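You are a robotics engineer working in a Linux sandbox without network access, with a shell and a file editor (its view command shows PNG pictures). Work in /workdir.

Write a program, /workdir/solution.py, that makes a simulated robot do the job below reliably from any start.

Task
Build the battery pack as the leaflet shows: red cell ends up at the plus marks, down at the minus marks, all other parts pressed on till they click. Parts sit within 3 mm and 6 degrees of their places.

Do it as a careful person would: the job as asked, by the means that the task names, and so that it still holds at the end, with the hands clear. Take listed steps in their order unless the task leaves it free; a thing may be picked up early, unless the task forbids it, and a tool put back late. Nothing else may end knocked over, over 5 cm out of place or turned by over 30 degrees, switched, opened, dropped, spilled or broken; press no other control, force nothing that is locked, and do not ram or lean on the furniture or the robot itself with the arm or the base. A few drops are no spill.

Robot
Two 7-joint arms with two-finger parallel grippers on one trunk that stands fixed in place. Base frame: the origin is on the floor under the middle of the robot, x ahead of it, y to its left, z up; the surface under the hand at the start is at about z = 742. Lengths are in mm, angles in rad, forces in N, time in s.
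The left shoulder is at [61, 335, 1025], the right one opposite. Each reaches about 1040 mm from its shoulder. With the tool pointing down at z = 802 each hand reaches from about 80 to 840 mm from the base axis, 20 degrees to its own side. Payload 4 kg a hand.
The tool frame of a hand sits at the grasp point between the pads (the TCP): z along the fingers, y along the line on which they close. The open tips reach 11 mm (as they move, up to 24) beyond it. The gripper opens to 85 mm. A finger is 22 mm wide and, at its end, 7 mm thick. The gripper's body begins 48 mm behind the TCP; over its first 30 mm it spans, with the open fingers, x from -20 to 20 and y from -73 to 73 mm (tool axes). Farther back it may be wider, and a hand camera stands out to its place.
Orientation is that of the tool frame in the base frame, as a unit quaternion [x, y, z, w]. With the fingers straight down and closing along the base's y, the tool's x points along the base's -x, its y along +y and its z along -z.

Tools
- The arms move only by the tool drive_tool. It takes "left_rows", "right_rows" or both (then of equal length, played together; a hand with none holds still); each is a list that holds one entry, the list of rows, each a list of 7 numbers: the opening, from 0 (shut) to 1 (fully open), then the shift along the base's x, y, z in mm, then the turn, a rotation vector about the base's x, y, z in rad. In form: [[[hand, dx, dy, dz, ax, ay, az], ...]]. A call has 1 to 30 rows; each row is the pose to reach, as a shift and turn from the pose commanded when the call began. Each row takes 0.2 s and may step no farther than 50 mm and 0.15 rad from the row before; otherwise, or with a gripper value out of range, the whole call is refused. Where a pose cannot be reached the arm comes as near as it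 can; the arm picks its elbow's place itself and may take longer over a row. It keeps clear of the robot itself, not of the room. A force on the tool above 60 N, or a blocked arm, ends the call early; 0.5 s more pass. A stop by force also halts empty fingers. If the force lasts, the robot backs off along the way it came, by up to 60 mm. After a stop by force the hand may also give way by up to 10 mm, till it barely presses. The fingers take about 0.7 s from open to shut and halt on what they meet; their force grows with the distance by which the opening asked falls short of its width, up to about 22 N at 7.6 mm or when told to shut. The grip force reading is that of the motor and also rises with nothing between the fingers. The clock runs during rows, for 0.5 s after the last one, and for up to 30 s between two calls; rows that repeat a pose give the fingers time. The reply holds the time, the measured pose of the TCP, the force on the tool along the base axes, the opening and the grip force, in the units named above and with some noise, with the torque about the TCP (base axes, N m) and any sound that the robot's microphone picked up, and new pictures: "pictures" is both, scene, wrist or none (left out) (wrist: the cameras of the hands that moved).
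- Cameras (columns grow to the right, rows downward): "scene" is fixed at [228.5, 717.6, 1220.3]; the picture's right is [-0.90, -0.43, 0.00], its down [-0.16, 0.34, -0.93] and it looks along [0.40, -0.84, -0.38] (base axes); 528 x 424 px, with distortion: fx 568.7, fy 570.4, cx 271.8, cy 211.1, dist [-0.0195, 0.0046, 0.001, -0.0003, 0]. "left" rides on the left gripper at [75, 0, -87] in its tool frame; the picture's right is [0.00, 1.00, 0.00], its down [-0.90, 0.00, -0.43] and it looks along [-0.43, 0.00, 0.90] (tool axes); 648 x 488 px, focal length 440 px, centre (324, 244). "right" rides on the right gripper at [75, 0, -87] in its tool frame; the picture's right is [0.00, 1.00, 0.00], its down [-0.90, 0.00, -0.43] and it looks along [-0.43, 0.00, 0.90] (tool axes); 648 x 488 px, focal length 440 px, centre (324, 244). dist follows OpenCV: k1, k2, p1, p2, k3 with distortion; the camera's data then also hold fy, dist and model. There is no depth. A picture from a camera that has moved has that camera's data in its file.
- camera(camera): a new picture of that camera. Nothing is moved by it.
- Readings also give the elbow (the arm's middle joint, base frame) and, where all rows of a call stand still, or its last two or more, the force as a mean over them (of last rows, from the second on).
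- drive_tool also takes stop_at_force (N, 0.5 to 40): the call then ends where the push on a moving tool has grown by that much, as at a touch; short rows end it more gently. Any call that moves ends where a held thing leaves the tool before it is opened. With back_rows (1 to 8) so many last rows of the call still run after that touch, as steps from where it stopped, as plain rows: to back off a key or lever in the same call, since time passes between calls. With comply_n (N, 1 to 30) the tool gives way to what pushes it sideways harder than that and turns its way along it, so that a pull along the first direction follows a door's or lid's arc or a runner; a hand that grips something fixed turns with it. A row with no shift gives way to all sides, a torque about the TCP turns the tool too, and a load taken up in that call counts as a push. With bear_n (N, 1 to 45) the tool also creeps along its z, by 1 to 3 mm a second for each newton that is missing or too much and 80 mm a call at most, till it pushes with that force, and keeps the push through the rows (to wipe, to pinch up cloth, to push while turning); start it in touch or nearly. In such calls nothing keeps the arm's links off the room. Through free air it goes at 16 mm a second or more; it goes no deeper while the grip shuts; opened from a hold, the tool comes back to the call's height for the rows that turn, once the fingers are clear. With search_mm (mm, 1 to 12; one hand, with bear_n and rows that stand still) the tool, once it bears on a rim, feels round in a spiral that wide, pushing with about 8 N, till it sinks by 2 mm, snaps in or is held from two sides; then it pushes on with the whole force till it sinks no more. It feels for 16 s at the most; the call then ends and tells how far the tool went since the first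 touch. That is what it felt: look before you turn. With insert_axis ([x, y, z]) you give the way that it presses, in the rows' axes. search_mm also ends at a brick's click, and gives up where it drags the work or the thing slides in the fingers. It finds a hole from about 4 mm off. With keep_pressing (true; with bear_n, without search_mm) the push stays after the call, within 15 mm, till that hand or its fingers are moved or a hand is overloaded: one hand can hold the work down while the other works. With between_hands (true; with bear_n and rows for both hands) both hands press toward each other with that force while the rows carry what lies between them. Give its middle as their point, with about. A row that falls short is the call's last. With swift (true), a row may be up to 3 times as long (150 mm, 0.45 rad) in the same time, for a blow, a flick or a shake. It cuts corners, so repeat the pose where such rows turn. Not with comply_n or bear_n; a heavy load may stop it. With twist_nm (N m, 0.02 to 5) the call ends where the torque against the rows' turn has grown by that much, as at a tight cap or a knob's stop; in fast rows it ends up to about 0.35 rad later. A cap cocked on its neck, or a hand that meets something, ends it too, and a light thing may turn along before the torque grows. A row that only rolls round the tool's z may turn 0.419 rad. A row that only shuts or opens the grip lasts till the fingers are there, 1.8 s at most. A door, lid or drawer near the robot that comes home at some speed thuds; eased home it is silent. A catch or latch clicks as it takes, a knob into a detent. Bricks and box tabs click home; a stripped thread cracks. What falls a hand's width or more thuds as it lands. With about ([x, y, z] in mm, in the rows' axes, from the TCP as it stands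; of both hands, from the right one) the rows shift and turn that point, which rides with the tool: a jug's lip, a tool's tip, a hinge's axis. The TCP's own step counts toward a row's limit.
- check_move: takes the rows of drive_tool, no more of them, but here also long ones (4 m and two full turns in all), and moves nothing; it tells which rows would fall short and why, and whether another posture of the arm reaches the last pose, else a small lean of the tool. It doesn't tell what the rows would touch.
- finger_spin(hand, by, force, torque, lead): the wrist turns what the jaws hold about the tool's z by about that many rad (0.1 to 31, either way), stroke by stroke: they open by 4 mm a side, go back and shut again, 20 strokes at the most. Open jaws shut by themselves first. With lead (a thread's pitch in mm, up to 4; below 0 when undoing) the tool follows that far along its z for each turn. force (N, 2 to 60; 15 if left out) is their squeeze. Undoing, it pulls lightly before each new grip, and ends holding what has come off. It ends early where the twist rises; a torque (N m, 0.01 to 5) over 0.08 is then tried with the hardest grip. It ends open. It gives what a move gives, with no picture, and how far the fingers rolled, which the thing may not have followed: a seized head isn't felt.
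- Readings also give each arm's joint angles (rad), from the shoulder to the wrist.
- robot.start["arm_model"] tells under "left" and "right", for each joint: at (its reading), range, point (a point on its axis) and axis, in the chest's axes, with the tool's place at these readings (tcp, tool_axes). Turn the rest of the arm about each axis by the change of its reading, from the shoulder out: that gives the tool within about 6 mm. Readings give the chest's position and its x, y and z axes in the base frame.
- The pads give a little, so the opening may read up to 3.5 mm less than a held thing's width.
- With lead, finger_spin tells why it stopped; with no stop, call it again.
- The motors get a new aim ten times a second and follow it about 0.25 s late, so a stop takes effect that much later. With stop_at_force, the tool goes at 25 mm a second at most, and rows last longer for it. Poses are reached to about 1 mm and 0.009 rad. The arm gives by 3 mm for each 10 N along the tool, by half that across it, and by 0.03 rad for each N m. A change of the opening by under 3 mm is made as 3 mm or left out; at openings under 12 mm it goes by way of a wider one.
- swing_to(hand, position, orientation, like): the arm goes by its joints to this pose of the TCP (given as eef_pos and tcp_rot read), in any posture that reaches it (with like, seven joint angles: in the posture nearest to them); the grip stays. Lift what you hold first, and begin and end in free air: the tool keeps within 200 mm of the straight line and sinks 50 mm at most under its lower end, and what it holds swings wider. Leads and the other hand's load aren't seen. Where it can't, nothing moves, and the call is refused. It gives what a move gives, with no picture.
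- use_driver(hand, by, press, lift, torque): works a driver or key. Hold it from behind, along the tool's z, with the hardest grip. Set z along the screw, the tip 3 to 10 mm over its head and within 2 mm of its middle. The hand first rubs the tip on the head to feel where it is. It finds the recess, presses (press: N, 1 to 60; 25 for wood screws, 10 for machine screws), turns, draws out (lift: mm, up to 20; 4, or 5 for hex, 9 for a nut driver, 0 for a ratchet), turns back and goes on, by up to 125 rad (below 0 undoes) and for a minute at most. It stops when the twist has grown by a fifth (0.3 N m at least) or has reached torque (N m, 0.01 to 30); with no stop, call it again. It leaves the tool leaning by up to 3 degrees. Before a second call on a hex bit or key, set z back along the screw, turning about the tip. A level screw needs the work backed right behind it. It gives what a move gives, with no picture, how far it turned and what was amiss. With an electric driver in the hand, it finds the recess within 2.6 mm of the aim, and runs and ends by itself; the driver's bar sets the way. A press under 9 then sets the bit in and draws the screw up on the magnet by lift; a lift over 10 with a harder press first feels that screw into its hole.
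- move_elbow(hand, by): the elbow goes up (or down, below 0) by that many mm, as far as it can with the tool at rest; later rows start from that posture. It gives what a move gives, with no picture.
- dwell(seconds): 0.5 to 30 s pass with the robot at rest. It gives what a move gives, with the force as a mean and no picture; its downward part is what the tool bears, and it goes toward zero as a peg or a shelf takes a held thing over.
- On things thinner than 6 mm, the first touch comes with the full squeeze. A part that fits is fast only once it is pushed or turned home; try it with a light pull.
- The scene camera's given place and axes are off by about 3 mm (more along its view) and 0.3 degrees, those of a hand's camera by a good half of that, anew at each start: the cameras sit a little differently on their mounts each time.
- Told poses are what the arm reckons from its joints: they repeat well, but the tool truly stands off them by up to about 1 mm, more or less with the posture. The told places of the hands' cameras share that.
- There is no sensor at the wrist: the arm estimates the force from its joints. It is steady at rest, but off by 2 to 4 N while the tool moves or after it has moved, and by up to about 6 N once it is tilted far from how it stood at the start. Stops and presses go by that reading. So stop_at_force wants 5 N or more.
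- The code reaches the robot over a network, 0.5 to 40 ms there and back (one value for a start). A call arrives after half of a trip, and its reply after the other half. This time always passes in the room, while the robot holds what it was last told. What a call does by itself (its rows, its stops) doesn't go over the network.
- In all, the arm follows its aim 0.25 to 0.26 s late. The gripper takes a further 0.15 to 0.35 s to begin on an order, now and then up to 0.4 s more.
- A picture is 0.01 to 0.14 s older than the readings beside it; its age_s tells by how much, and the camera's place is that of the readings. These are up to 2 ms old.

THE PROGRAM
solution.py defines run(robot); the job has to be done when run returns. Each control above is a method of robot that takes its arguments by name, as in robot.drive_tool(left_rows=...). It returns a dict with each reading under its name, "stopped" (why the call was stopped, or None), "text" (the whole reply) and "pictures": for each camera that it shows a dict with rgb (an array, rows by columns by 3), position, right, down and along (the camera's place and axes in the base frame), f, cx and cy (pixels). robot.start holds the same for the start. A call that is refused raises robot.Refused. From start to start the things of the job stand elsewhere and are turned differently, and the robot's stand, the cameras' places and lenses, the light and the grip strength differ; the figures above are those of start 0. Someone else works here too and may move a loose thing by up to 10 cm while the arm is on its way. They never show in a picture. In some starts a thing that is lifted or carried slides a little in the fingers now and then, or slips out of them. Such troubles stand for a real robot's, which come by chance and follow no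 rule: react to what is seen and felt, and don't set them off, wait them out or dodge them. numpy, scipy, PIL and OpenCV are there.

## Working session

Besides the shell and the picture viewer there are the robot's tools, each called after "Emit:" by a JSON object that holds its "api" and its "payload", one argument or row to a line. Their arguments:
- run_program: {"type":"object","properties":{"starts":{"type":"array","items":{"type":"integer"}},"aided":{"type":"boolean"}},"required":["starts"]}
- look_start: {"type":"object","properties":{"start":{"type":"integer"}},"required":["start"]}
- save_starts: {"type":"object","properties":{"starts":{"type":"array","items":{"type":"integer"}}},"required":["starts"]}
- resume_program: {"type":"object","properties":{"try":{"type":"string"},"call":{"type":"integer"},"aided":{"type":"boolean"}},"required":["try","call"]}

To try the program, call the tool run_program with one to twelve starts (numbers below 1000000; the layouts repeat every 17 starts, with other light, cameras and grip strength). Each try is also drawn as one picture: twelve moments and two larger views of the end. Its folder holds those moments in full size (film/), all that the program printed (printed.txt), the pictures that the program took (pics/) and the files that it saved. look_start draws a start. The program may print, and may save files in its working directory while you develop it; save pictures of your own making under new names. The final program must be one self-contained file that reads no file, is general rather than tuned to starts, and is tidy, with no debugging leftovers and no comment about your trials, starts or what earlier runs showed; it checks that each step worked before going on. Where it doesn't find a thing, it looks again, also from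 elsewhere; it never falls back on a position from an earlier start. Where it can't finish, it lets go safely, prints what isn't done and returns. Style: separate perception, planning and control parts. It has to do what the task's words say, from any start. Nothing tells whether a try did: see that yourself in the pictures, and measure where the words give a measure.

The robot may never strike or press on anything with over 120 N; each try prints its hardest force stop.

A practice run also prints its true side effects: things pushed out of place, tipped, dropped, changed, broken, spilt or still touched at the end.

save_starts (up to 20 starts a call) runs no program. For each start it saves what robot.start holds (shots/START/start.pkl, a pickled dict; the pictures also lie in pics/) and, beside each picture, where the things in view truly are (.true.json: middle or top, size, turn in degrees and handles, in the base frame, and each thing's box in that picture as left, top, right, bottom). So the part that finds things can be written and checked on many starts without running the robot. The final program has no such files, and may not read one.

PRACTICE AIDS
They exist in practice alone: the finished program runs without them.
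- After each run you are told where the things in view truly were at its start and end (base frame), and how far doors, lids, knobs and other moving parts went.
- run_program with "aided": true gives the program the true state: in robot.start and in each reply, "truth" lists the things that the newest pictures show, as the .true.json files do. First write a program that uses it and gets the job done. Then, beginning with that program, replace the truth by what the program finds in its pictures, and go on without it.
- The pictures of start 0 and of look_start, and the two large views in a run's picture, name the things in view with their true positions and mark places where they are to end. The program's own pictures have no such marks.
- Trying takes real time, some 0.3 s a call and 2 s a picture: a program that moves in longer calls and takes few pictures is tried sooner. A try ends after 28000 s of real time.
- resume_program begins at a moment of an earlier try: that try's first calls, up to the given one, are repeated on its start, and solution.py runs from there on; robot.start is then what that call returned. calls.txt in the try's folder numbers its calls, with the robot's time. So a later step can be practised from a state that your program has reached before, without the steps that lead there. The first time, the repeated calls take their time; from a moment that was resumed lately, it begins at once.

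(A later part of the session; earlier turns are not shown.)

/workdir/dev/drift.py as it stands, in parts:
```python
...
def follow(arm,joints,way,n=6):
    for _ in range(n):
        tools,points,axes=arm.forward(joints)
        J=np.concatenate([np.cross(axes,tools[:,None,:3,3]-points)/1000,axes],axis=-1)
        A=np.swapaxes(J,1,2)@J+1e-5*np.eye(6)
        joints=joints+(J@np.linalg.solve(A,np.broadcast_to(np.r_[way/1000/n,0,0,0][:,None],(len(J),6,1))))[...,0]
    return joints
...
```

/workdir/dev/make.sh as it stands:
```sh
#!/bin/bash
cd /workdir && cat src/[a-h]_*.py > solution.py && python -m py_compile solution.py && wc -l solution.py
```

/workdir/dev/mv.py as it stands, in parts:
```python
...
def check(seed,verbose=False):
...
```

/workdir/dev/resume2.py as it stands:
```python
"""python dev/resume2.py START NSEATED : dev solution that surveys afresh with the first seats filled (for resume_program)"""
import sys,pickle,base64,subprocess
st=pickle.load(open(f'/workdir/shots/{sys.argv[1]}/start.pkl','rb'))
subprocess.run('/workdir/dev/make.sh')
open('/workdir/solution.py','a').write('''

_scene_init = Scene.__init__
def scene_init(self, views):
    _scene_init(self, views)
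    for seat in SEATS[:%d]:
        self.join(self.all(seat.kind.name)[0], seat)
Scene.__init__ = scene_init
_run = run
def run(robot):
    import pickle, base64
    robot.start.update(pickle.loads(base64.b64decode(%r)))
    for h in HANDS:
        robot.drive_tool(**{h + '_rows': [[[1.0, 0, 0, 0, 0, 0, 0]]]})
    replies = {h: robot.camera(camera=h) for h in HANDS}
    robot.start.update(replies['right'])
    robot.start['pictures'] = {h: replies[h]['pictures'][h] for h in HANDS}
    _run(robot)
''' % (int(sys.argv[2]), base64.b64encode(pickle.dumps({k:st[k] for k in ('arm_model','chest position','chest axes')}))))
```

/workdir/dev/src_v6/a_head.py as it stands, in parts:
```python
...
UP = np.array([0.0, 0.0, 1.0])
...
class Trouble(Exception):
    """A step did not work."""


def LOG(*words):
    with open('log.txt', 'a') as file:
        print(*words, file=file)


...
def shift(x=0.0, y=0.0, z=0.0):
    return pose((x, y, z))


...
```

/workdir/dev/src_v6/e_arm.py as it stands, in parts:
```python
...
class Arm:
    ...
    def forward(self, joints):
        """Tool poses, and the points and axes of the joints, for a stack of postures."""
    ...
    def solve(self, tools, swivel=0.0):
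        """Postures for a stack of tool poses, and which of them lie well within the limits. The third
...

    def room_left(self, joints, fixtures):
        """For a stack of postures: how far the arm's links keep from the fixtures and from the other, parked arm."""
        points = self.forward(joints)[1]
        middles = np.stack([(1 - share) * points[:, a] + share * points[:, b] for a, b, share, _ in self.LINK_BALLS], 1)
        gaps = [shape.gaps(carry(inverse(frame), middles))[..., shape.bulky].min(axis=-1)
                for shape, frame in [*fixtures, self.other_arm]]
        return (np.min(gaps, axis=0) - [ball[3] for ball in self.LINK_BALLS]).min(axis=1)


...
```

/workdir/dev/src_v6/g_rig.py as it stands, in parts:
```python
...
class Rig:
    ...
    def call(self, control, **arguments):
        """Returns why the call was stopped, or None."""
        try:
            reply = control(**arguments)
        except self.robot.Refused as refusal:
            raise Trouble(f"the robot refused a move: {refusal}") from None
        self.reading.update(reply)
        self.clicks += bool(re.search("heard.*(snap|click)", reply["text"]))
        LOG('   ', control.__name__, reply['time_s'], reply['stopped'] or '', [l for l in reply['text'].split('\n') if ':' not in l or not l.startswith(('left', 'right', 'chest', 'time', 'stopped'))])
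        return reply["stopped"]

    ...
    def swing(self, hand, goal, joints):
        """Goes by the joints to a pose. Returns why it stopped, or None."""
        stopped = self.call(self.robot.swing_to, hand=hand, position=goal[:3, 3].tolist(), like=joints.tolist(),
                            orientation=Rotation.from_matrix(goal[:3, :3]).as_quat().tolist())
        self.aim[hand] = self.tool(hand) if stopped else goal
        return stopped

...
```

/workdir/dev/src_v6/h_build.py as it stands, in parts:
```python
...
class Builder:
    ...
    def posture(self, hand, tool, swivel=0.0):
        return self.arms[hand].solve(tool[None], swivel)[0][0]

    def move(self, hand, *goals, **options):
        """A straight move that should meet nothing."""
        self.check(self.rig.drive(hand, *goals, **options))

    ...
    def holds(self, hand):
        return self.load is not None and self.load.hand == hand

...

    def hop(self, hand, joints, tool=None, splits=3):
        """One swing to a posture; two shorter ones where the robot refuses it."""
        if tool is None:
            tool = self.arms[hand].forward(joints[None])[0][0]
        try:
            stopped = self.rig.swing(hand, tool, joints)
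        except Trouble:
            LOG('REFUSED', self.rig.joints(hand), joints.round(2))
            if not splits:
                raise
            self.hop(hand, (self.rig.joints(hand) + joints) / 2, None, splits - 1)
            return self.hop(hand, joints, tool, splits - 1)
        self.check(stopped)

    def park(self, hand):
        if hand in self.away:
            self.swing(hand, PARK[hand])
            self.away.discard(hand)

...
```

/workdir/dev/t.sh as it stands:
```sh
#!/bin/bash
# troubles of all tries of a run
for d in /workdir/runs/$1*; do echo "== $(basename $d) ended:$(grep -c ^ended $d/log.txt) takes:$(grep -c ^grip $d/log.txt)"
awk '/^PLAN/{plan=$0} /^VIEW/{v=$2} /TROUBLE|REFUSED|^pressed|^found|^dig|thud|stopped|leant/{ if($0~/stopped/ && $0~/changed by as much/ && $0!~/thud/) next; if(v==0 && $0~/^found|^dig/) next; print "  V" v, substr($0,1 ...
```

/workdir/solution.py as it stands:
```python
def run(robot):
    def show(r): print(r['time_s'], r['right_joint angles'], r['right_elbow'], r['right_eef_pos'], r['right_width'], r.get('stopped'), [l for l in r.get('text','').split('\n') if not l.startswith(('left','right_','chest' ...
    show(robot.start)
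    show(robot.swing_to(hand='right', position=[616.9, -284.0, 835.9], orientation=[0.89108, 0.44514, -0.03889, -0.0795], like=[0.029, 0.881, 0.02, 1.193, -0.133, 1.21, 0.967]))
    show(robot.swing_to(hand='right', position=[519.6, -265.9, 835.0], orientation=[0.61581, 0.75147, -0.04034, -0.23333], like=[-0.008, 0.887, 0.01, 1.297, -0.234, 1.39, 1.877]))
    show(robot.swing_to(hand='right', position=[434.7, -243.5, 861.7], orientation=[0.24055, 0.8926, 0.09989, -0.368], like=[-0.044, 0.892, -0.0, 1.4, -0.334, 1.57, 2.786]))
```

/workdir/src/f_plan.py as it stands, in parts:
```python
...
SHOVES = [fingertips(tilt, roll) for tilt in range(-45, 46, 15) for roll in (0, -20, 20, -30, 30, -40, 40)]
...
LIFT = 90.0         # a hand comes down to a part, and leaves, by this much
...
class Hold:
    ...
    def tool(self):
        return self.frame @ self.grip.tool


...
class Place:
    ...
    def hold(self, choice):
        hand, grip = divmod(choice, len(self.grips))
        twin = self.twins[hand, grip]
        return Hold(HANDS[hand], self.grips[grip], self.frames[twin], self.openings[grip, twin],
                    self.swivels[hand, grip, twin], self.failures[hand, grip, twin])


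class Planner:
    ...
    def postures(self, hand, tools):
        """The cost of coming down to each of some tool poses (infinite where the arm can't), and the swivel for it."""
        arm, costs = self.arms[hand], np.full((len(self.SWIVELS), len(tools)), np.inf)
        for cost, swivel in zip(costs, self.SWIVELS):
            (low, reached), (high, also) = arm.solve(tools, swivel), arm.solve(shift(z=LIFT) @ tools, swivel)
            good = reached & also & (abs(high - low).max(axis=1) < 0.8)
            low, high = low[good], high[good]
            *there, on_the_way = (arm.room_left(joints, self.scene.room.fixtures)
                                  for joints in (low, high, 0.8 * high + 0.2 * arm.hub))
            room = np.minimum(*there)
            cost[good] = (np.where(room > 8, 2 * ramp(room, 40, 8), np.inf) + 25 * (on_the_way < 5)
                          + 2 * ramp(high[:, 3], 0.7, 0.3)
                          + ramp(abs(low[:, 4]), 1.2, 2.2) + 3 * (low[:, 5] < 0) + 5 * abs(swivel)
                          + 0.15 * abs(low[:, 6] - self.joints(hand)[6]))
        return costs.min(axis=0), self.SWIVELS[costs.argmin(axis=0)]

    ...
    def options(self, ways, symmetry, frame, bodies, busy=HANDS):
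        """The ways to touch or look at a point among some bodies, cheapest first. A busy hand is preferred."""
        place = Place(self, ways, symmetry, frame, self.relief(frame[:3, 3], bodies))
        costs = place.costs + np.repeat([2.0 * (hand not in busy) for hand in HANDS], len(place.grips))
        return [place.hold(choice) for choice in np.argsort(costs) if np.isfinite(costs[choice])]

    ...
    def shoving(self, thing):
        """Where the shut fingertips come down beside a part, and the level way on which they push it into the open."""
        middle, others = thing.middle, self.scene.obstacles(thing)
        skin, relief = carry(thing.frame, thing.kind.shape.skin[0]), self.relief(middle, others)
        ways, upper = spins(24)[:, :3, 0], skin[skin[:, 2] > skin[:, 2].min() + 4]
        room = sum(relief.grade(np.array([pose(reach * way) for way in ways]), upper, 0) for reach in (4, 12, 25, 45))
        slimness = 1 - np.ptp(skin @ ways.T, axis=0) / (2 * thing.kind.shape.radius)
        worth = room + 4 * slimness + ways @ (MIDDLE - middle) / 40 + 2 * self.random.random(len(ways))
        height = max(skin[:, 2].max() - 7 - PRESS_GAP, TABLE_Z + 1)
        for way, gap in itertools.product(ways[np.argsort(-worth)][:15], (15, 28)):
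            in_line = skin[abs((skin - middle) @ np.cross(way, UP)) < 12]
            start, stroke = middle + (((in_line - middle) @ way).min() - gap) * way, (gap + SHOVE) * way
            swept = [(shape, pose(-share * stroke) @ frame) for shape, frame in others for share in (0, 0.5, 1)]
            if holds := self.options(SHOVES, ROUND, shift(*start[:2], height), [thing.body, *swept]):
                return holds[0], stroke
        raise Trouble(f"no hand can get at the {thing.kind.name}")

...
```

```bash
cd /workdir && rm -rf dev/src_v7 && cp -r src dev/src_v7 && python - <<'EOF'
import re
def sub(path, old, new):
    s=open(path).read(); assert s.count(old)==1,(path,old,s.count(old)); open(path,'w').write(s.replace(old,new))
sub('src/e_arm.py','''    def room_left(self, joints, fixtures):''','''    def follow(self, joints, way, steps=3):
        """What becomes of a stack of postures on a straight shift of the tool, for which the robot
        itself picks the least turn of its joints."""
        step = np.tile(np.r_[way / steps / 1000, 0, 0, 0], (len(joints), 1))[..., None]
        for _ in range(steps):
            tools, points, axes = self.forward(joints)
            rates = np.concatenate([np.cross(axes, tools[:, None, :3, 3] - points) / 1000, axes], axis=-1)
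            joints = joints + (rates @ np.linalg.solve(np.swapaxes(rates, 1, 2) @ rates + 1e-5 * np.eye(6), step))[..., 0]
        return joints

    def room_left(self, joints, fixtures):''')
sub('src/f_plan.py','''                                  for joints in (low, high, 0.8 * high + 0.2 * arm.hub))''',
'''                                  for joints in (arm.follow(high, -LIFT * UP), high, 0.8 * high + 0.2 * arm.hub))''')
sub('src/f_plan.py','''            if holds := self.options(SHOVES, ROUND, shift(*start[:2], height), [thing.body, *swept]):
                return holds[0], stroke
''','''            for hold in self.options(SHOVES, ROUND, shift(*start[:2], height), [thing.body, *swept]):
                arm = self.arms[hold.hand]
                high = arm.solve(shift(z=LIFT) @ hold.tool[None], hold.swivel)[0]
                if arm.room_left(arm.follow(arm.follow(high, -LIFT * UP), stroke), self.scene.room.fixtures)[0] > 8:
                    return hold, stroke
''')
sub('src/a_head.py','''    """A step did not work."""

''','''    """A step did not work."""


class Refusal(Trouble):
    """The robot would not make a move."""

''')
sub('src/g_rig.py','''raise Trouble(f"the robot refused a move: {refusal}") from None''','''raise Refusal(f"the robot refused a move: {refusal}") from None''')
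sub('src/g_rig.py','''reply['stopped'] or '', [l''','''reply['stopped'] or '', 'elbow', reply.get('right_elbow', [0, 0])[1], [l''')
s=open('src/h_build.py').read()
a=s.index("    def hop(self"); b=s.index("    def park(self")
s=s[:a]+'''    def hop(self, hand, end, tool=None, longest=1.0):
        """Goes straight by the joints to a posture. It takes short swings, as a long one may stray or be refused."""
        start = self.rig.joints(hand)
        span = abs(end - start).max()
        postures = np.linspace(start, end, max(math.ceil(span / longest), 1) + 1)[1:]
        *between, last = self.arms[hand].forward(postures)[0]
        for place, joints in zip(between, postures):
            with suppress(Refusal):
                self.check(self.rig.swing(hand, place, joints))
        try:
            self.check(self.rig.swing(hand, last if tool is None else tool, end))
        except Refusal:
            LOG('REFUSED', self.rig.joints(hand), end.round(2))
            if longest < 0.2:
                raise
            self.hop(hand, end, tool, min(longest, span) / 2)

'''+s[b:]
open('src/h_build.py','w').write(s)
EOF
sed -n 1,20p dev/pl.py; dev/make.sh; time python dev/mv.py -l -1; python dev/drift.py -l -1 481 229 282
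```

```text
"""offline plan check on the surveyed layouts: python dev/pl.py [-v] [-j seed] layouts"""
from lib import *
sys.modules['built'].LOG=lambda *a:None
def scene_of(s):
    path=f'data/scene{s}.pkl'
    old=pickle.load(open(path,'rb'))
    room=make_room(old.mat_low,old.mat_high,old.fixtures[2][1])
    sc=object.__new__(Scene); sc.room=room
    sc.things=[Thing(KINDS[n],f) for n,f in pickle.load(open(f'data/sc{s}.pkl','rb'))]
    sc.base=sc.things[0]; sc.seated=set()
    return sc
def pitch(T): return np.degrees(np.arccos(np.clip(-T[2,2],-1,1)))
if __name__=='__main__':
  A=sys.argv[1:]; verbose='-v' in A; jig=None
  if '-j' in A: i=A.index('-j'); jig=int(A[i+1]); del A[i:i+2]
  for s in [int(a) for a in A if a!='-v']:
    sc=scene_of(s); st=pickle.load(open(f'shots/{s}/start.pkl','rb')); arms={h:Arm(st,h) for h in HANDS}
    if jig is not None:
        r=np.random.default_rng(jig*100+s); sc.base.frame=shift(*r.uniform(-20,20,2))@sc.base.frame@turn('z',r.uniform(-8,8))
    park={h:arms[h].solve(PARK[h][None])[0][0] for h in HANDS}; hub={h:arms[h].solve(HUB[h][None])[0][0] for h in HANDS}
2110 solution.py
hard -1 L3 link [ 902. -341.  754.] yaw 80 up 1 shove [-1.  0.] p48 NOROUTE; shove [-1.  0.] p48 NOROUTE; grip c29 p21 g52 firm0
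-1 link [ 902. -341.] shove right plan 13 real 13 drift 15 q6 0.71/0.67 elbow y [-299, -309, -306, -297]
481 fuse [ 602. -241.] take right plan 22 real 21 drift 20 q6 1.06/1.05 elbow y [-277, -283]
481 fuse [ 602. -241.] leave right plan 43 real 70 drift 1 q6 1.87/1.73 elbow y [-6, 17]
229 fuse [ 582. -235.] take right plan 35 real 10 drift 26 q6 0.65/0.58 elbow y [-374, -409]
229 fuse [ 582. -235.] leave right plan 43 real 70 drift 1 q6 1.87/1.73 elbow y [-6, 17]
282 link [ 966. -253.] shove right plan 62 real 19 drift 8 q6 0.61/0.52 elbow y [-357, -365, -401, -377]
real	0m17.061s
user	0m17.345s
sys	0m0.144s
```

```bash
cd /workdir && python dev/resume2.py 1006 10 && tail -3 solution.py | cut -c1-100
```

```text
2110 solution.py
    robot.start.update(replies['right'])
    robot.start['pictures'] = {h: replies[h]['pictures'][h] for h in HANDS}
    _run(robot)
```

Emit:
{"api": "resume_program", "payload": {
  "try": "045_start1006",
  "call": 210,
  "aided": true
}}

```text
start 1006: the program ran to its end; ended at 1237 s after 380 calls; force stops 0; side effects: none; picture: runs/053_start1006/film.png
truly, at the start (base frame, mm): battery pack base middle [561.0, -113.0, 783.0], turned -95.0 degrees; teal battery cell middle [579.0, 103.0, 777.0], turned 121.0 degrees; teal battery cell middle [568.0, 191.0, 781.0], turned -94.0 degrees; teal battery cell middle [608.0, 188.0, 781.0], turned -94.0 degrees; teal battery cell middle [759.0, 192.0, 777.0], turned -148.0 degrees; teal battery cell middle [551.0, 240.0, 781.0], turned -94.0 degrees; teal battery cell middle [591.0, 238.0, 781.0], turned -94.0 degrees; teal battery cell middle [662.0, 238.0, 781.0], turned 35.0 degrees; upper cell holder middle [685.0, 3.0, 751.0], turned -87.0 degrees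; blue cell link middle [387.0, -30.0, 751.0], turned -56.0 degrees; blue cell link middle [568.0, -378.0, 753.0], turned -2.0 degrees; blue cell link middle [810.0, -367.0, 753.0], turned 85.0 degrees; red terminal cap middle [477.0, -162.0, 756.0], turned 128.0 degrees; green protection module middle [411.0, -344.0, 750.0], turned 149.0 degrees; orange blade fuse middle [362.0, -207.0, 745.0], turned -23.0 degrees; white spacer bar middle [533.0, 336.0, 754.0], turned -93.0 degrees
truly, at the end (base frame, mm): battery pack base middle [561.0, -113.0, 783.0], turned -95.0 degrees; teal battery cell middle [564.0, -86.0, 782.0], turned 104.0 degrees; teal battery cell middle [554.0, -189.0, 782.0], turned -155.0 degrees; teal battery cell middle [566.0, -61.0, 782.0], turned -114.0 degrees; teal battery cell middle [559.0, -137.0, 782.0], turned -177.0 degrees; teal battery cell middle [561.0, -112.0, 782.0], turned -154.0 degrees; teal battery cell middle [556.0, -164.0, 782.0], turned -123.0 degrees; teal battery cell middle [569.0, -34.0, 782.0], turned 52.0 degrees; upper cell holder middle [561.0, -112.0, 818.0], turned -95.0 degrees; blue cell link middle [565.0, -73.0, 829.0], turned -95.0 degrees; blue cell link middle [560.0, -125.0, 829.0], turned 85.0 degrees; blue cell link middle [555.0, -177.0, 829.0], turned -95.0 degrees; red terminal cap middle [569.0, -35.0, 832.0], turned 99.0 degrees; green protection module middle [546.0, -269.0, 763.0], turned -95.0 degrees; orange blade fuse middle [575.0, 37.0, 766.0], turned 85.0 degrees
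The battery pack is built.
```

```bash
cd /workdir && dev/t.sh 053 | head -30; grep -E "DRAG|PLAN" runs/053*/log.txt | head -20; grep -o "elbow -[0-9.]*" runs/053*/log.txt | sort -k2 -n | head -3
```

```text
== 053_start1006 ended:4 takes:7
 V7 dig link 11 [885. -331. 801.] 0.71 
 V7 found link [877. -330. 793.] up [0.12 -0.76 -0.63] 
 V8 TROUBLE the link is not where it was <the link on cells 6 and 7 [877. -330. 793.] left seats inf 0
 V15 found link [905. -342. 753.] up [0. -0. 1.] 
 V15 TROUBLE the arm has no free way <the link on cells 6 and 7 [905. -342. 753.] left seats inf 0
 V22 dig link 11 [736. 409. 763.] 0.22 
 V29 found link [905. -342. 754.] up [0. -0. 1.] 
 V29 TROUBLE the arm has no free way <the link on cells 6 and 7 [905. -342. 754.] left seats inf 0
 V36 found link [905. -342. 754.] up [0. -0. 1.] 
 V44 found link [866. -341. 754.] up [0. -0. 1.] 
 V52 found link [822. -335. 753.] up [0. 1. 0.] 
 V61 found link [792. -331. 753.] up [0. 1. 0.] 
 V64 dig link 12 [780. -329. 753.] 0.98 
 V64 found link [769. -329. 753.] up [0. 1. -0.] 
 V66 call 1006.9 stopped in row 2 (right hand): the held thing left the tool; the commanded pose is now the measured one elbow -174 
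 V66 TROUBLE the link slipped out of the hand <the link on cells 6 and 7 [769. -329. 753.] right table 49.3 75
 V68 dig link 12 [342. -77. 751.] 1.03 
 V68 found link [353. -77. 751.] up [0. 1. 0.] 
PLAN the link on cells 6 and 7 [ 877. -330.  793.] left seats inf 0
DRAG right [ 907. -330.  800.] [-47.   0.   0.] [ 0.62  0.26 -0.74]
PLAN the link on cells 6 and 7 [ 905. -342.  753.] left seats inf 0
DRAG right [ 933. -342.  755.] [-47.   0.   0.] [ 0.71  0.23 -0.66]
PLAN the link on cells 6 and 7 [ 905. -342.  754.] left seats inf 0
DRAG right [ 933. -342.  756.] [-47.   0.   0.] [ 0.71  0.23 -0.66]
PLAN the link on cells 6 and 7 [ 905. -342.  754.] left seats inf 0
DRAG right [ 933. -342.  756.] [-47.   0.   0.] [ 0.71  0.23 -0.66]
PLAN the link on cells 6 and 7 [ 866. -341.  754.] left seats inf 0
DRAG right [ 907. -341.  756.] [-60.   0.   0.] [ 0.43  0.25 -0.87]
PLAN the link on cells 6 and 7 [ 822. -335.  753.] left seats inf 0
DRAG right [ 851. -335.  755.] [-47.   0.   0.] [ 0.43  0.25 -0.87]
PLAN the link on cells 6 and 7 [ 792. -331.  753.] left seats inf 0
DRAG right [ 820. -359.  755.] [-33.  33.   0.] [ 0.48  0.13 -0.87]
PLAN the link on cells 6 and 7 [ 769. -329.  753.] right table 49.3 75
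PLAN the link on cells 6 and 7 [353. -77. 751.] left table 24.7 32
PLAN the link on cells 6 and 7 [416. 116. 752.] right seats 0.3 11
PLAN the cap [ 477. -163.  756.] right seats 5.8 10
PLAN the module [ 412. -346.  750.] right seats 0.4 70
PLAN the fuse [ 362. -208.  745.] right table 31.3 15
elbow -403.0
elbow -402.8
elbow -395.1
```

```bash
cd /workdir; dev/make.sh; (python dev/pl.py 0 1 2 3 4 5 6 7 8 > /tmp/pl1.txt & python dev/pl.py 9 10 11 12 13 14 15 16 > /tmp/pl2.txt; wait); cat /tmp/pl1.txt /tmp/pl2.txt | cut -c1-170 | head -40
```

```text
2110 solution.py
== 0 8 
== 1 8 fuse r c31 p2/2 r1/1 ->table
== 2 8 fuse r c32 p2/2 r1/2 ->table
== 3 12 fuse r c31 p2/2 r1/1 ->table
== 4 8 fuse r c32 p2/2 r1/1 ->table
== 5 8 fuse r c33 p17/17 r1/1 ->table
== 6 30 
== 7 8 fuse r c34 p17/17 r2/2 ->table
== 8 59 cell l c28 p0/0 r1/1 ->table; cell l c29 p11/15 r1/1 ->table
== 9 31 cell l c30 p0/0 r1/1 ->table
== 10 8 fuse r c33 p17/17 r1/2 ->table
== 11 13 
== 12 35 cell l c28 p0/0 r1/1 ->table
== 13 14 holder r c27 p21/21 r1/1 ->table; fuse r c32 p2/2 r1/1 ->table
== 14 7 fuse r c22 p47/42 r2/2 B2
== 15 9 fuse r c41 p15/15 r1/2 ->table
== 16 73 cell l c29 p15/15 r1/1 ->table; cell l c29 p0/0 r2/1 ->table; holder l c25 p15/15 r1/2 ->table; fuse r c31 p2/2 r1/1 ->table
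```

Emit:
{"api": "run_program", "payload": {
  "starts": [606,607,608,609,610,611,612,624],
  "aided": true
}}

```text
start 606: the program ran to its end; ended at 564 s after 281 calls; force stops 0; side effects: none; picture: runs/054_start606/film.png
truly, at the start (base frame, mm): battery pack base middle [519.0, -41.0, 783.0], turned -10.0 degrees; teal battery cell middle [453.0, 93.0, 775.0], turned 11.0 degrees; teal battery cell middle [653.0, 117.0, 781.0], turned -90.0 degrees; teal battery cell middle [693.0, 117.0, 781.0], turned -90.0 degrees; teal battery cell middle [817.0, 87.0, 777.0], turned -88.0 degrees; teal battery cell middle [633.0, 165.0, 781.0], turned -90.0 degrees; teal battery cell middle [673.0, 165.0, 781.0], turned -90.0 degrees; teal battery cell middle [751.0, 169.0, 781.0], turned -176.0 degrees; upper cell holder middle [763.0, -43.0, 751.0], turned -95.0 degrees; blue cell link middle [505.0, -200.0, 751.0], turned -89.0 degrees; blue cell link middle [611.0, -223.0, 753.0], turned 169.0 degrees; blue cell link middle [450.0, -385.0, 751.0], turned -156.0 degrees; red terminal cap middle [754.0, -366.0, 756.0], turned 153.0 degrees; green protection module middle [829.0, -438.0, 752.0], turned 106.0 degrees; orange blade fuse middle [698.0, -154.0, 747.0], turned -27.0 degrees; cell rack middle [673.0, 141.0, 752.0], turned 0.0 degrees
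truly, at the end (base frame, mm): battery pack base middle [521.0, -41.0, 783.0], turned -10.0 degrees; teal battery cell middle [444.0, -27.0, 781.0], turned 2.0 degrees; teal battery cell middle [495.0, -37.0, 781.0], turned -109.0 degrees; teal battery cell middle [571.0, -49.0, 781.0], turned -118.0 degrees; teal battery cell middle [597.0, -54.0, 782.0], turned -112.0 degrees; teal battery cell middle [468.0, -32.0, 781.0], turned -129.0 degrees; teal battery cell middle [519.0, -41.0, 781.0], turned -112.0 degrees; teal battery cell middle [546.0, -46.0, 781.0], turned 147.0 degrees; upper cell holder middle [520.0, -41.0, 817.0], turned -10.0 degrees; blue cell link middle [532.0, -43.0, 828.0], turned -10.0 degrees; blue cell link middle [481.0, -34.0, 828.0], turned 170.0 degrees; blue cell link middle [584.0, -52.0, 828.0], turned -10.0 degrees; red terminal cap middle [443.0, -28.0, 830.0], turned 176.0 degrees; green protection module middle [676.0, -67.0, 763.0], turned -10.0 degrees; orange blade fuse middle [372.0, -15.0, 764.0], turned 171.0 degrees
The battery pack is built.

start 607: the program ran to its end; ended at 796 s after 376 calls; force stops 0; side effects: none; picture: runs/054_start607/film.png
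truly, at the start (base frame, mm): battery pack base middle [583.0, -56.0, 783.0], turned -95.0 degrees; teal battery cell middle [499.0, 89.0, 777.0], turned -45.0 degrees; teal battery cell middle [477.0, 191.0, 752.0], turned 91.0 degrees; teal battery cell middle [626.0, 172.0, 781.0], turned -88.0 degrees; teal battery cell middle [654.0, 109.0, 753.0], turned -10.0 degrees; teal battery cell middle [565.0, 217.0, 781.0], turned -88.0 degrees; teal battery cell middle [604.0, 219.0, 781.0], turned -88.0 degrees; teal battery cell middle [667.0, 236.0, 781.0], turned -3.0 degrees; upper cell holder middle [687.0, -33.0, 751.0], turned -86.0 degrees; blue cell link middle [484.0, 17.0, 753.0], turned 48.0 degrees; blue cell link middle [380.0, -32.0, 751.0], turned -113.0 degrees; blue cell link middle [559.0, -365.0, 753.0], turned 129.0 degrees; red terminal cap middle [500.0, -299.0, 756.0], turned -136.0 degrees; green protection module middle [721.0, -294.0, 752.0], turned 5.0 degrees; orange blade fuse middle [368.0, -123.0, 745.0], turned -174.0 degrees; white spacer bar middle [533.0, 336.0, 754.0], turned -93.0 degrees
truly, at the end (base frame, mm): battery pack base middle [588.0, -62.0, 783.0], turned -93.0 degrees; teal battery cell middle [590.0, -34.0, 782.0], turned -48.0 degrees; teal battery cell middle [586.0, -86.0, 781.0], turned 46.0 degrees; teal battery cell middle [591.0, -8.0, 782.0], turned -61.0 degrees; teal battery cell middle [583.0, -138.0, 781.0], turned -16.0 degrees; teal battery cell middle [588.0, -61.0, 782.0], turned -143.0 degrees; teal battery cell middle [592.0, 17.0, 782.0], turned 24.0 degrees; upper cell holder middle [588.0, -61.0, 818.0], turned -93.0 degrees; blue cell link middle [587.0, -74.0, 828.0], turned 87.0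 degrees; blue cell link middle [590.0, -22.0, 829.0], turned -93.0 degrees; blue cell link middle [584.0, -126.0, 828.0], turned 87.0 degrees; red terminal cap middle [592.0, 17.0, 832.0], turned 46.0 degrees; green protection module middle [579.0, -218.0, 761.0], turned -93.0 degrees; orange blade fuse middle [597.0, 89.0, 767.0], turned 86.0 degrees
The battery pack is built.

start 608: the program ran to its end; ended at 722 s after 348 calls; force stops 0; side effects: none; picture: runs/054_start608/film.png
truly, at the start (base frame, mm): battery pack base middle [492.0, -171.0, 783.0], turned -130.0 degrees; teal battery cell middle [611.0, 69.0, 777.0], turned 97.0 degrees; teal battery cell middle [677.0, -24.0, 777.0], turned -7.0 degrees; teal battery cell middle [693.0, 167.0, 781.0], turned -90.0 degrees; teal battery cell middle [805.0, 150.0, 777.0], turned 118.0 degrees; teal battery cell middle [633.0, 215.0, 781.0], turned -90.0 degrees; teal battery cell middle [673.0, 215.0, 781.0], turned -90.0 degrees; teal battery cell middle [815.0, 227.0, 777.0], turned 53.0 degrees; upper cell holder middle [803.0, -3.0, 751.0], turned 82.0 degrees; blue cell link middle [445.0, -360.0, 751.0], turned -175.0 degrees; blue cell link middle [928.0, -329.0, 753.0], turned 68.0 degrees; blue cell link middle [722.0, -62.0, 753.0], turned -74.0 degrees; red terminal cap middle [771.0, -392.0, 756.0], turned 167.0 degrees; green protection module middle [695.0, -408.0, 752.0], turned 24.0 degrees; orange blade fuse middle [750.0, -322.0, 747.0], turned 35.0 degrees; cell rack middle [673.0, 191.0, 752.0], turned 0.0 degrees
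truly, at the end (base frame, mm): battery pack base middle [493.0, -171.0, 783.0], turned -130.0 degrees; teal battery cell middle [544.0, -110.0, 782.0], turned 97.0 degrees; teal battery cell middle [511.0, -151.0, 781.0], turned -11.0 degrees; teal battery cell middle [527.0, -131.0, 781.0], turned -124.0 degrees; teal battery cell middle [442.0, -230.0, 781.0], turned 13.0 degrees; teal battery cell middle [493.0, -170.0, 781.0], turned -81.0 degrees; teal battery cell middle [459.0, -210.0, 781.0], turned -134.0 degrees; teal battery cell middle [476.0, -190.0, 781.0], turned -34.0 degrees; upper cell holder middle [493.0, -170.0, 817.0], turned -130.0 degrees; blue cell link middle [519.0, -141.0, 828.0], turned -130.0 degrees; blue cell link middle [451.0, -220.0, 827.0], turned 49.0 degrees; blue cell link middle [485.0, -180.0, 828.0], turned -130.0 degrees; red terminal cap middle [544.0, -111.0, 831.0], turned 127.0 degrees; green protection module middle [391.0, -290.0, 761.0], turned -130.0 degrees; orange blade fuse middle [591.0, -56.0, 766.0], turned 50.0 degrees
The battery pack is built.

start 609: the program ran to its end; ended at 610 s after 305 calls; force stops 0; side effects: none; picture: runs/054_start609/film.png
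truly, at the start (base frame, mm): battery pack base middle [643.0, -172.0, 783.0], turned 88.0 degrees; teal battery cell middle [562.0, 52.0, 777.0], turned 67.0 degrees; teal battery cell middle [591.0, 136.0, 781.0], turned -88.0 degrees; teal battery cell middle [631.0, 137.0, 781.0], turned -88.0 degrees; teal battery cell middle [774.0, 14.0, 777.0], turned -53.0 degrees; teal battery cell middle [569.0, 183.0, 781.0], turned -88.0 degrees; teal battery cell middle [609.0, 184.0, 781.0], turned -88.0 degrees; teal battery cell middle [638.0, 85.0, 777.0], turned 115.0 degrees; upper cell holder middle [720.0, -88.0, 751.0], turned -92.0 degrees; blue cell link middle [748.0, -438.0, 753.0], turned -42.0 degrees; blue cell link middle [731.0, -367.0, 753.0], turned -3.0 degrees; blue cell link middle [463.0, -280.0, 751.0], turned 20.0 degrees; red terminal cap middle [687.0, -423.0, 756.0], turned 23.0 degrees; green protection module middle [451.0, -81.0, 750.0], turned 41.0 degrees; orange blade fuse middle [563.0, -199.0, 747.0], turned -153.0 degrees; cell rack middle [610.0, 160.0, 752.0], turned 2.0 degrees
truly, at the end (base frame, mm): battery pack base middle [643.0, -172.0, 783.0], turned 88.0 degrees; teal battery cell middle [640.0, -251.0, 782.0], turned -3.0 degrees; teal battery cell middle [645.0, -148.0, 782.0], turned -155.0 degrees; teal battery cell middle [641.0, -226.0, 782.0], turned -69.0 degrees; teal battery cell middle [646.0, -95.0, 782.0], turned -32.0 degrees; teal battery cell middle [643.0, -173.0, 782.0], turned -41.0 degrees; teal battery cell middle [645.0, -122.0, 782.0], turned -57.0 degrees; teal battery cell middle [643.0, -200.0, 782.0], turned 102.0 degrees; upper cell holder middle [643.0, -173.0, 818.0], turned 88.0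 degrees; blue cell link middle [646.0, -108.0, 829.0], turned 88.0 degrees; blue cell link middle [644.0, -160.0, 829.0], turned -92.0 degrees; blue cell link middle [642.0, -212.0, 829.0], turned -92.0 degrees; red terminal cap middle [641.0, -251.0, 832.0], turned 98.0 degrees; green protection module middle [649.0, -16.0, 763.0], turned 88.0 degrees; orange blade fuse middle [638.0, -323.0, 766.0], turned 88.0 degrees
The battery pack is built.

start 610: the program ran to its end; ended at 881 s after 411 calls; force stops 0; side effects: none; picture: runs/054_start610/film.png
truly, at the start (base frame, mm): battery pack base middle [546.0, -205.0, 783.0], turned -87.0 degrees; teal battery cell middle [326.0, -40.0, 775.0], turned -104.0 degrees; teal battery cell middle [603.0, 50.0, 781.0], turned -91.0 degrees; teal battery cell middle [643.0, 50.0, 781.0], turned -91.0 degrees; teal battery cell middle [682.0, 49.0, 781.0], turned -91.0 degrees; teal battery cell middle [583.0, 98.0, 781.0], turned -91.0 degrees; teal battery cell middle [623.0, 98.0, 781.0], turned -91.0 degrees; teal battery cell middle [635.0, 207.0, 777.0], turned -78.0 degrees; upper cell holder middle [432.0, -115.0, 750.0], turned 72.0 degrees; blue cell link middle [519.0, -543.0, 753.0], turned -44.0 degrees; blue cell link middle [545.0, -454.0, 753.0], turned 146.0 degrees; blue cell link middle [409.0, -468.0, 751.0], turned 57.0 degrees; red terminal cap middle [658.0, -486.0, 756.0], turned -118.0 degrees; green protection module middle [668.0, -135.0, 752.0], turned 82.0 degrees; orange blade fuse middle [789.0, -358.0, 747.0], turned -123.0 degrees; bus tap base middle [548.0, 499.0, 782.0], turned -90.0 degrees
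truly, at the end (base frame, mm): battery pack base middle [547.0, -205.0, 783.0], turned -87.0 degrees; teal battery cell middle [543.0, -126.0, 782.0], turned 173.0 degrees; teal battery cell middle [549.0, -255.0, 782.0], turned -44.0 degrees; teal battery cell middle [550.0, -281.0, 782.0], turned 132.0 degrees; teal battery cell middle [545.0, -177.0, 782.0], turned -114.0 degrees; teal battery cell middle [544.0, -152.0, 782.0], turned -165.0 degrees; teal battery cell middle [546.0, -204.0, 782.0], turned -80.0 degrees; teal battery cell middle [548.0, -229.0, 782.0], turned -143.0 degrees; upper cell holder middle [547.0, -204.0, 818.0], turned -87.0 degrees; blue cell link middle [549.0, -269.0, 829.0], turned -87.0 degrees; blue cell link middle [547.0, -217.0, 829.0], turned 93.0 degrees; blue cell link middle [545.0, -165.0, 829.0], turned 93.0 degrees; red terminal cap middle [543.0, -126.0, 832.0], turned -87.0 degrees; green protection module middle [554.0, -361.0, 763.0], turned -87.0 degrees; orange blade fuse middle [539.0, -54.0, 766.0], turned 93.0 degrees
The battery pack is built.

start 611: the program ran to its end; ended at 792 s after 379 calls; force stops 0; side effects: none; picture: runs/054_start611/film.png
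truly, at the start (base frame, mm): battery pack base middle [667.0, -72.0, 783.0], turned -92.0 degrees; teal battery cell middle [592.0, 83.0, 777.0], turned 134.0 degrees; teal battery cell middle [618.0, 102.0, 752.0], turned 167.0 degrees; teal battery cell middle [693.0, 167.0, 781.0], turned -90.0 degrees; teal battery cell middle [736.0, 67.0, 777.0], turned -10.0 degrees; teal battery cell middle [633.0, 215.0, 781.0], turned -90.0 degrees; teal battery cell middle [673.0, 215.0, 781.0], turned -90.0 degrees; teal battery cell middle [757.0, 283.0, 753.0], turned -4.0 degrees; upper cell holder middle [790.0, 125.0, 751.0], turned -88.0 degrees; blue cell link middle [467.0, -307.0, 751.0], turned -161.0 degrees; blue cell link middle [563.0, -39.0, 753.0], turned -110.0 degrees; blue cell link middle [749.0, -125.0, 753.0], turned 64.0 degrees; red terminal cap middle [622.0, -294.0, 756.0], turned 169.0 degrees; green protection module middle [435.0, -150.0, 750.0], turned 179.0 degrees; orange blade fuse middle [704.0, -364.0, 747.0], turned 132.0 degrees; cell rack middle [673.0, 191.0, 752.0], turned 0.0 degrees
truly, at the end (base frame, mm): battery pack base middle [667.0, -72.0, 783.0], turned -92.0 degrees; teal battery cell middle [670.0, 7.0, 782.0], turned 106.0 degrees; teal battery cell middle [667.0, -97.0, 782.0], turned 122.0 degrees; teal battery cell middle [669.0, -19.0, 782.0], turned -94.0 degrees; teal battery cell middle [668.0, -45.0, 782.0], turned -13.0 degrees; teal battery cell middle [667.0, -71.0, 782.0], turned -140.0 degrees; teal battery cell middle [666.0, -122.0, 782.0], turned -173.0 degrees; teal battery cell middle [665.0, -149.0, 782.0], turned -126.0 degrees; upper cell holder middle [667.0, -71.0, 818.0], turned -92.0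 degrees; blue cell link middle [667.0, -84.0, 829.0], turned -92.0 degrees; blue cell link middle [668.0, -32.0, 829.0], turned -92.0 degrees; blue cell link middle [665.0, -136.0, 829.0], turned 88.0 degrees; red terminal cap middle [670.0, 7.0, 832.0], turned 139.0 degrees; green protection module middle [662.0, -229.0, 763.0], turned -92.0 degrees; orange blade fuse middle [672.0, 79.0, 766.0], turned 89.0 degrees
The battery pack is built.

start 612: the program ran to its end; ended at 529 s after 273 calls; force stops 0; side effects: none; picture: runs/054_start612/film.png
truly, at the start (base frame, mm): battery pack base middle [569.0, -111.0, 783.0], turned -89.0 degrees; teal battery cell middle [371.0, 68.0, 775.0], turned 99.0 degrees; teal battery cell middle [494.0, 126.0, 777.0], turned 106.0 degrees; teal battery cell middle [593.0, 167.0, 781.0], turned -90.0 degrees; teal battery cell middle [633.0, 167.0, 781.0], turned -90.0 degrees; teal battery cell middle [533.0, 215.0, 781.0], turned -90.0 degrees; teal battery cell middle [573.0, 215.0, 781.0], turned -90.0 degrees; teal battery cell middle [716.0, 278.0, 777.0], turned -76.0 degrees; upper cell holder middle [688.0, 10.0, 751.0], turned -89.0 degrees; blue cell link middle [718.0, -418.0, 753.0], turned 19.0 degrees; blue cell link middle [382.0, -297.0, 751.0], turned 46.0 degrees; blue cell link middle [490.0, -195.0, 753.0], turned 97.0 degrees; red terminal cap middle [688.0, -322.0, 756.0], turned 62.0 degrees; green protection module middle [408.0, -89.0, 750.0], turned 169.0 degrees; orange blade fuse middle [617.0, -342.0, 747.0], turned -160.0 degrees; cell rack middle [573.0, 191.0, 752.0], turned 0.0 degrees
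truly, at the end (base frame, mm): battery pack base middle [569.0, -111.0, 783.0], turned -89.0 degrees; teal battery cell middle [569.0, -136.0, 782.0], turned 54.0 degrees; teal battery cell middle [568.0, -32.0, 782.0], turned 160.0 degrees; teal battery cell middle [569.0, -58.0, 782.0], turned -107.0 degrees; teal battery cell middle [571.0, -188.0, 782.0], turned -28.0 degrees; teal battery cell middle [570.0, -162.0, 782.0], turned -140.0 degrees; teal battery cell middle [569.0, -110.0, 782.0], turned -140.0 degrees; teal battery cell middle [569.0, -84.0, 782.0], turned -101.0 degrees; upper cell holder middle [569.0, -110.0, 818.0], turned -89.0 degrees; blue cell link middle [570.0, -175.0, 829.0], turned 91.0 degrees; blue cell link middle [569.0, -71.0, 829.0], turned 91.0 degrees; blue cell link middle [569.0, -123.0, 829.0], turned 91.0 degrees; red terminal cap middle [568.0, -32.0, 832.0], turned 71.0 degrees; green protection module middle [572.0, -268.0, 763.0], turned -89.0 degrees; orange blade fuse middle [567.0, 40.0, 766.0], turned 90.0 degrees
The battery pack is built.

start 624: the program ran to its end; ended at 703 s after 343 calls; force stops 0; side effects: none; picture: runs/054_start624/film.png
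truly, at the start (base frame, mm): battery pack base middle [583.0, -56.0, 783.0], turned -95.0 degrees; teal battery cell middle [499.0, 90.0, 777.0], turned -45.0 degrees; teal battery cell middle [477.0, 191.0, 752.0], turned 91.0 degrees; teal battery cell middle [626.0, 172.0, 781.0], turned -88.0 degrees; teal battery cell middle [654.0, 109.0, 753.0], turned -9.0 degrees; teal battery cell middle [564.0, 218.0, 781.0], turned -88.0 degrees; teal battery cell middle [604.0, 219.0, 781.0], turned -88.0 degrees; teal battery cell middle [667.0, 237.0, 781.0], turned -3.0 degrees; upper cell holder middle [687.0, -32.0, 751.0], turned -86.0 degrees; blue cell link middle [484.0, 17.0, 753.0], turned 48.0 degrees; blue cell link middle [380.0, -31.0, 751.0], turned -113.0 degrees; blue cell link middle [559.0, -365.0, 753.0], turned 129.0 degrees; red terminal cap middle [500.0, -298.0, 756.0], turned -136.0 degrees; green protection module middle [721.0, -294.0, 752.0], turned 5.0 degrees; orange blade fuse middle [368.0, -123.0, 745.0], turned -174.0 degrees; white spacer bar middle [533.0, 336.0, 754.0], turned -93.0 degrees
truly, at the end (base frame, mm): battery pack base middle [583.0, -56.0, 783.0], turned -95.0 degrees; teal battery cell middle [590.0, 23.0, 782.0], turned -5.0 degrees; teal battery cell middle [581.0, -81.0, 782.0], turned 59.0 degrees; teal battery cell middle [588.0, -4.0, 782.0], turned -71.0 degrees; teal battery cell middle [576.0, -133.0, 782.0], turned 51.0 degrees; teal battery cell middle [578.0, -108.0, 782.0], turned -110.0 degrees; teal battery cell middle [583.0, -55.0, 782.0], turned -146.0 degrees; teal battery cell middle [586.0, -29.0, 782.0], turned -30.0 degrees; upper cell holder middle [583.0, -55.0, 818.0], turned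 -95.0 degrees; blue cell link middle [582.0, -68.0, 829.0], turned 85.0 degrees; blue cell link middle [587.0, -16.0, 829.0], turned -95.0 degrees; blue cell link middle [577.0, -120.0, 829.0], turned 85.0 degrees; red terminal cap middle [590.0, 22.0, 832.0], turned -160.0 degrees; green protection module middle [569.0, -213.0, 763.0], turned -95.0 degrees; orange blade fuse middle [596.0, 94.0, 766.0], turned 85.0 degrees
The battery pack is built.
```

```bash
cd /workdir && dev/t.sh 054; for d in runs/054*; do grep -o "elbow -[0-9.]*" $d/log.txt | sort -k2 -n | head -1; done | tr '\n' ' '
```

```text
== 054_start606 ended:14 takes:15
== 054_start607 ended:17 takes:18
 V47 call 481.5 stopped (left hand): the held thing left the tool; the commanded pose is now the measured one elbow -329.8 [] 
 V47 TROUBLE the cap slipped out of the hand <the cap [500. -299. 756.] left seats 6.4 12
 V49 found cap [568. -187. 754.] up [-0.38 0.93 0.01] 
 V56 pressed [-0.3 0.4 0.5] [-0.5 -0.4 3. ] clicks 5 
== 054_start608 ended:14 takes:18
 V9 call 143.1 stopped (left hand): the held thing left the tool; the commanded pose is now the measured one elbow -333.0 ['heard: 
 V9 TROUBLE the cell slipped out of the hand <cell 5 (red end up) [815. 227. 777.] left seats 2.4 7
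 V11 found cell [806. 195. 777.] up [0. 0. 1.] 
== 054_start609 ended:15 takes:15
 V33 TROUBLE the fingers missed the link <the link on cells 2 and 3 [462. -282. 752.] right seats 0.2 11
 V35 found link [433. -224. 751.] up [-0. 0. 1.] 
== 054_start610 ended:17 takes:21
 V5 call 114.0 stopped in row 6 (right hand): the held thing left the tool; the commanded pose is now the measured one elbow -136. 
 V5 TROUBLE the cell slipped out of the hand <cell 3 (red end up) [602. 51. 781.] right seats 0.1 6
 V7 found cell [635. 67. 753.] up [0. 1. -0.] 
 V18 call 268.8 stopped (left hand): the held thing left the tool; the commanded pose is now the measured one elbow -329.9 ['heard: 
 V18 TROUBLE the cell slipped out of the hand <cell 7 (red end up) [340. 0. 751.] left seats 15.8 9
 V20 found cell [363. 112. 751.] up [-0. 1. -0.] 
 V32 TROUBLE no hand can get at the cell <cell 6 (red end down) [635. 67. 753.] left seats inf 0
 V34 found cell [626. 66. 766.] up [-0.13 0.92 -0.37] 
 V58 call 652.0 stopped in row 6 (right hand): the held thing left the tool; the commanded pose is now the measured one elbow -329. 
 V58 TROUBLE the cap slipped out of the hand <the cap [658. -486. 757.] right seats 8.1 9
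 V60 dig cap 11 [659. -485. 742.] 1.2 
 V60 found cap [659. -485. 757.] up [-0. -0. 1.] 
 V61 call 675.5 stopped (right hand): the held thing left the tool; the commanded pose is now the measured one elbow -328.9 [] 
 V61 TROUBLE the cap slipped out of the hand <the cap [659. -485. 757.] right seats 8.5 9
 V63 found cap [664. -461. 757.] up [-0. 0. 1.] 
== 054_start611 ended:14 takes:21
 V59 call 663.3 stopped (right hand): the held thing left the tool; the commanded pose is now the measured one elbow -256.0 ['heard 
 V59 TROUBLE the module slipped out of the hand <the module [435. -151. 750.] right seats 0.5 70
 V61 found module [564. -175. 752.] up [-0. -0. 1.] 
== 054_start612 ended:14 takes:14
 V9 TROUBLE the cell is not where it was <cell 5 (red end up) [370. 71. 778.] right seats 0.2 6
== 054_start624 ended:14 takes:18
 V15 call 215.7 stopped (left hand): the held thing left the tool; the commanded pose is now the measured one elbow -331.0 ['heard: 
 V15 TROUBLE the cell slipped out of the hand <cell 7 (red end up) [368. 216. 751.] left seats 15.5 9
 V17 found cell [488. -152. 753.] up [0. 1. -0.] 
 V46 call 466.9 stopped in row 6 (right hand): the held thing left the tool; the commanded pose is now the measured one elbow -352. 
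 V46 TROUBLE the link slipped out of the hand <the link on cells 6 and 7 [561. -366. 753.] right seats 0.2 11
 V48 found link [560. -365. 753.] up [-0. 0. 1.] 
 V57 call 577.9 stopped (right hand): the held thing left the tool; the commanded pose is now the measured one elbow -342.1 [] 
 V57 TROUBLE the module slipped out of the hand <the module [722. -294. 752.] right table 18.4 65
 V59 found module [573. -287. 750.] up [0.55 -0.01 0.83] 
elbow -411.2 elbow -358.2 elbow -381.0 elbow -403.0 elbow -426.2 elbow -357.0 elbow -384.0 elbow -397.0 
```

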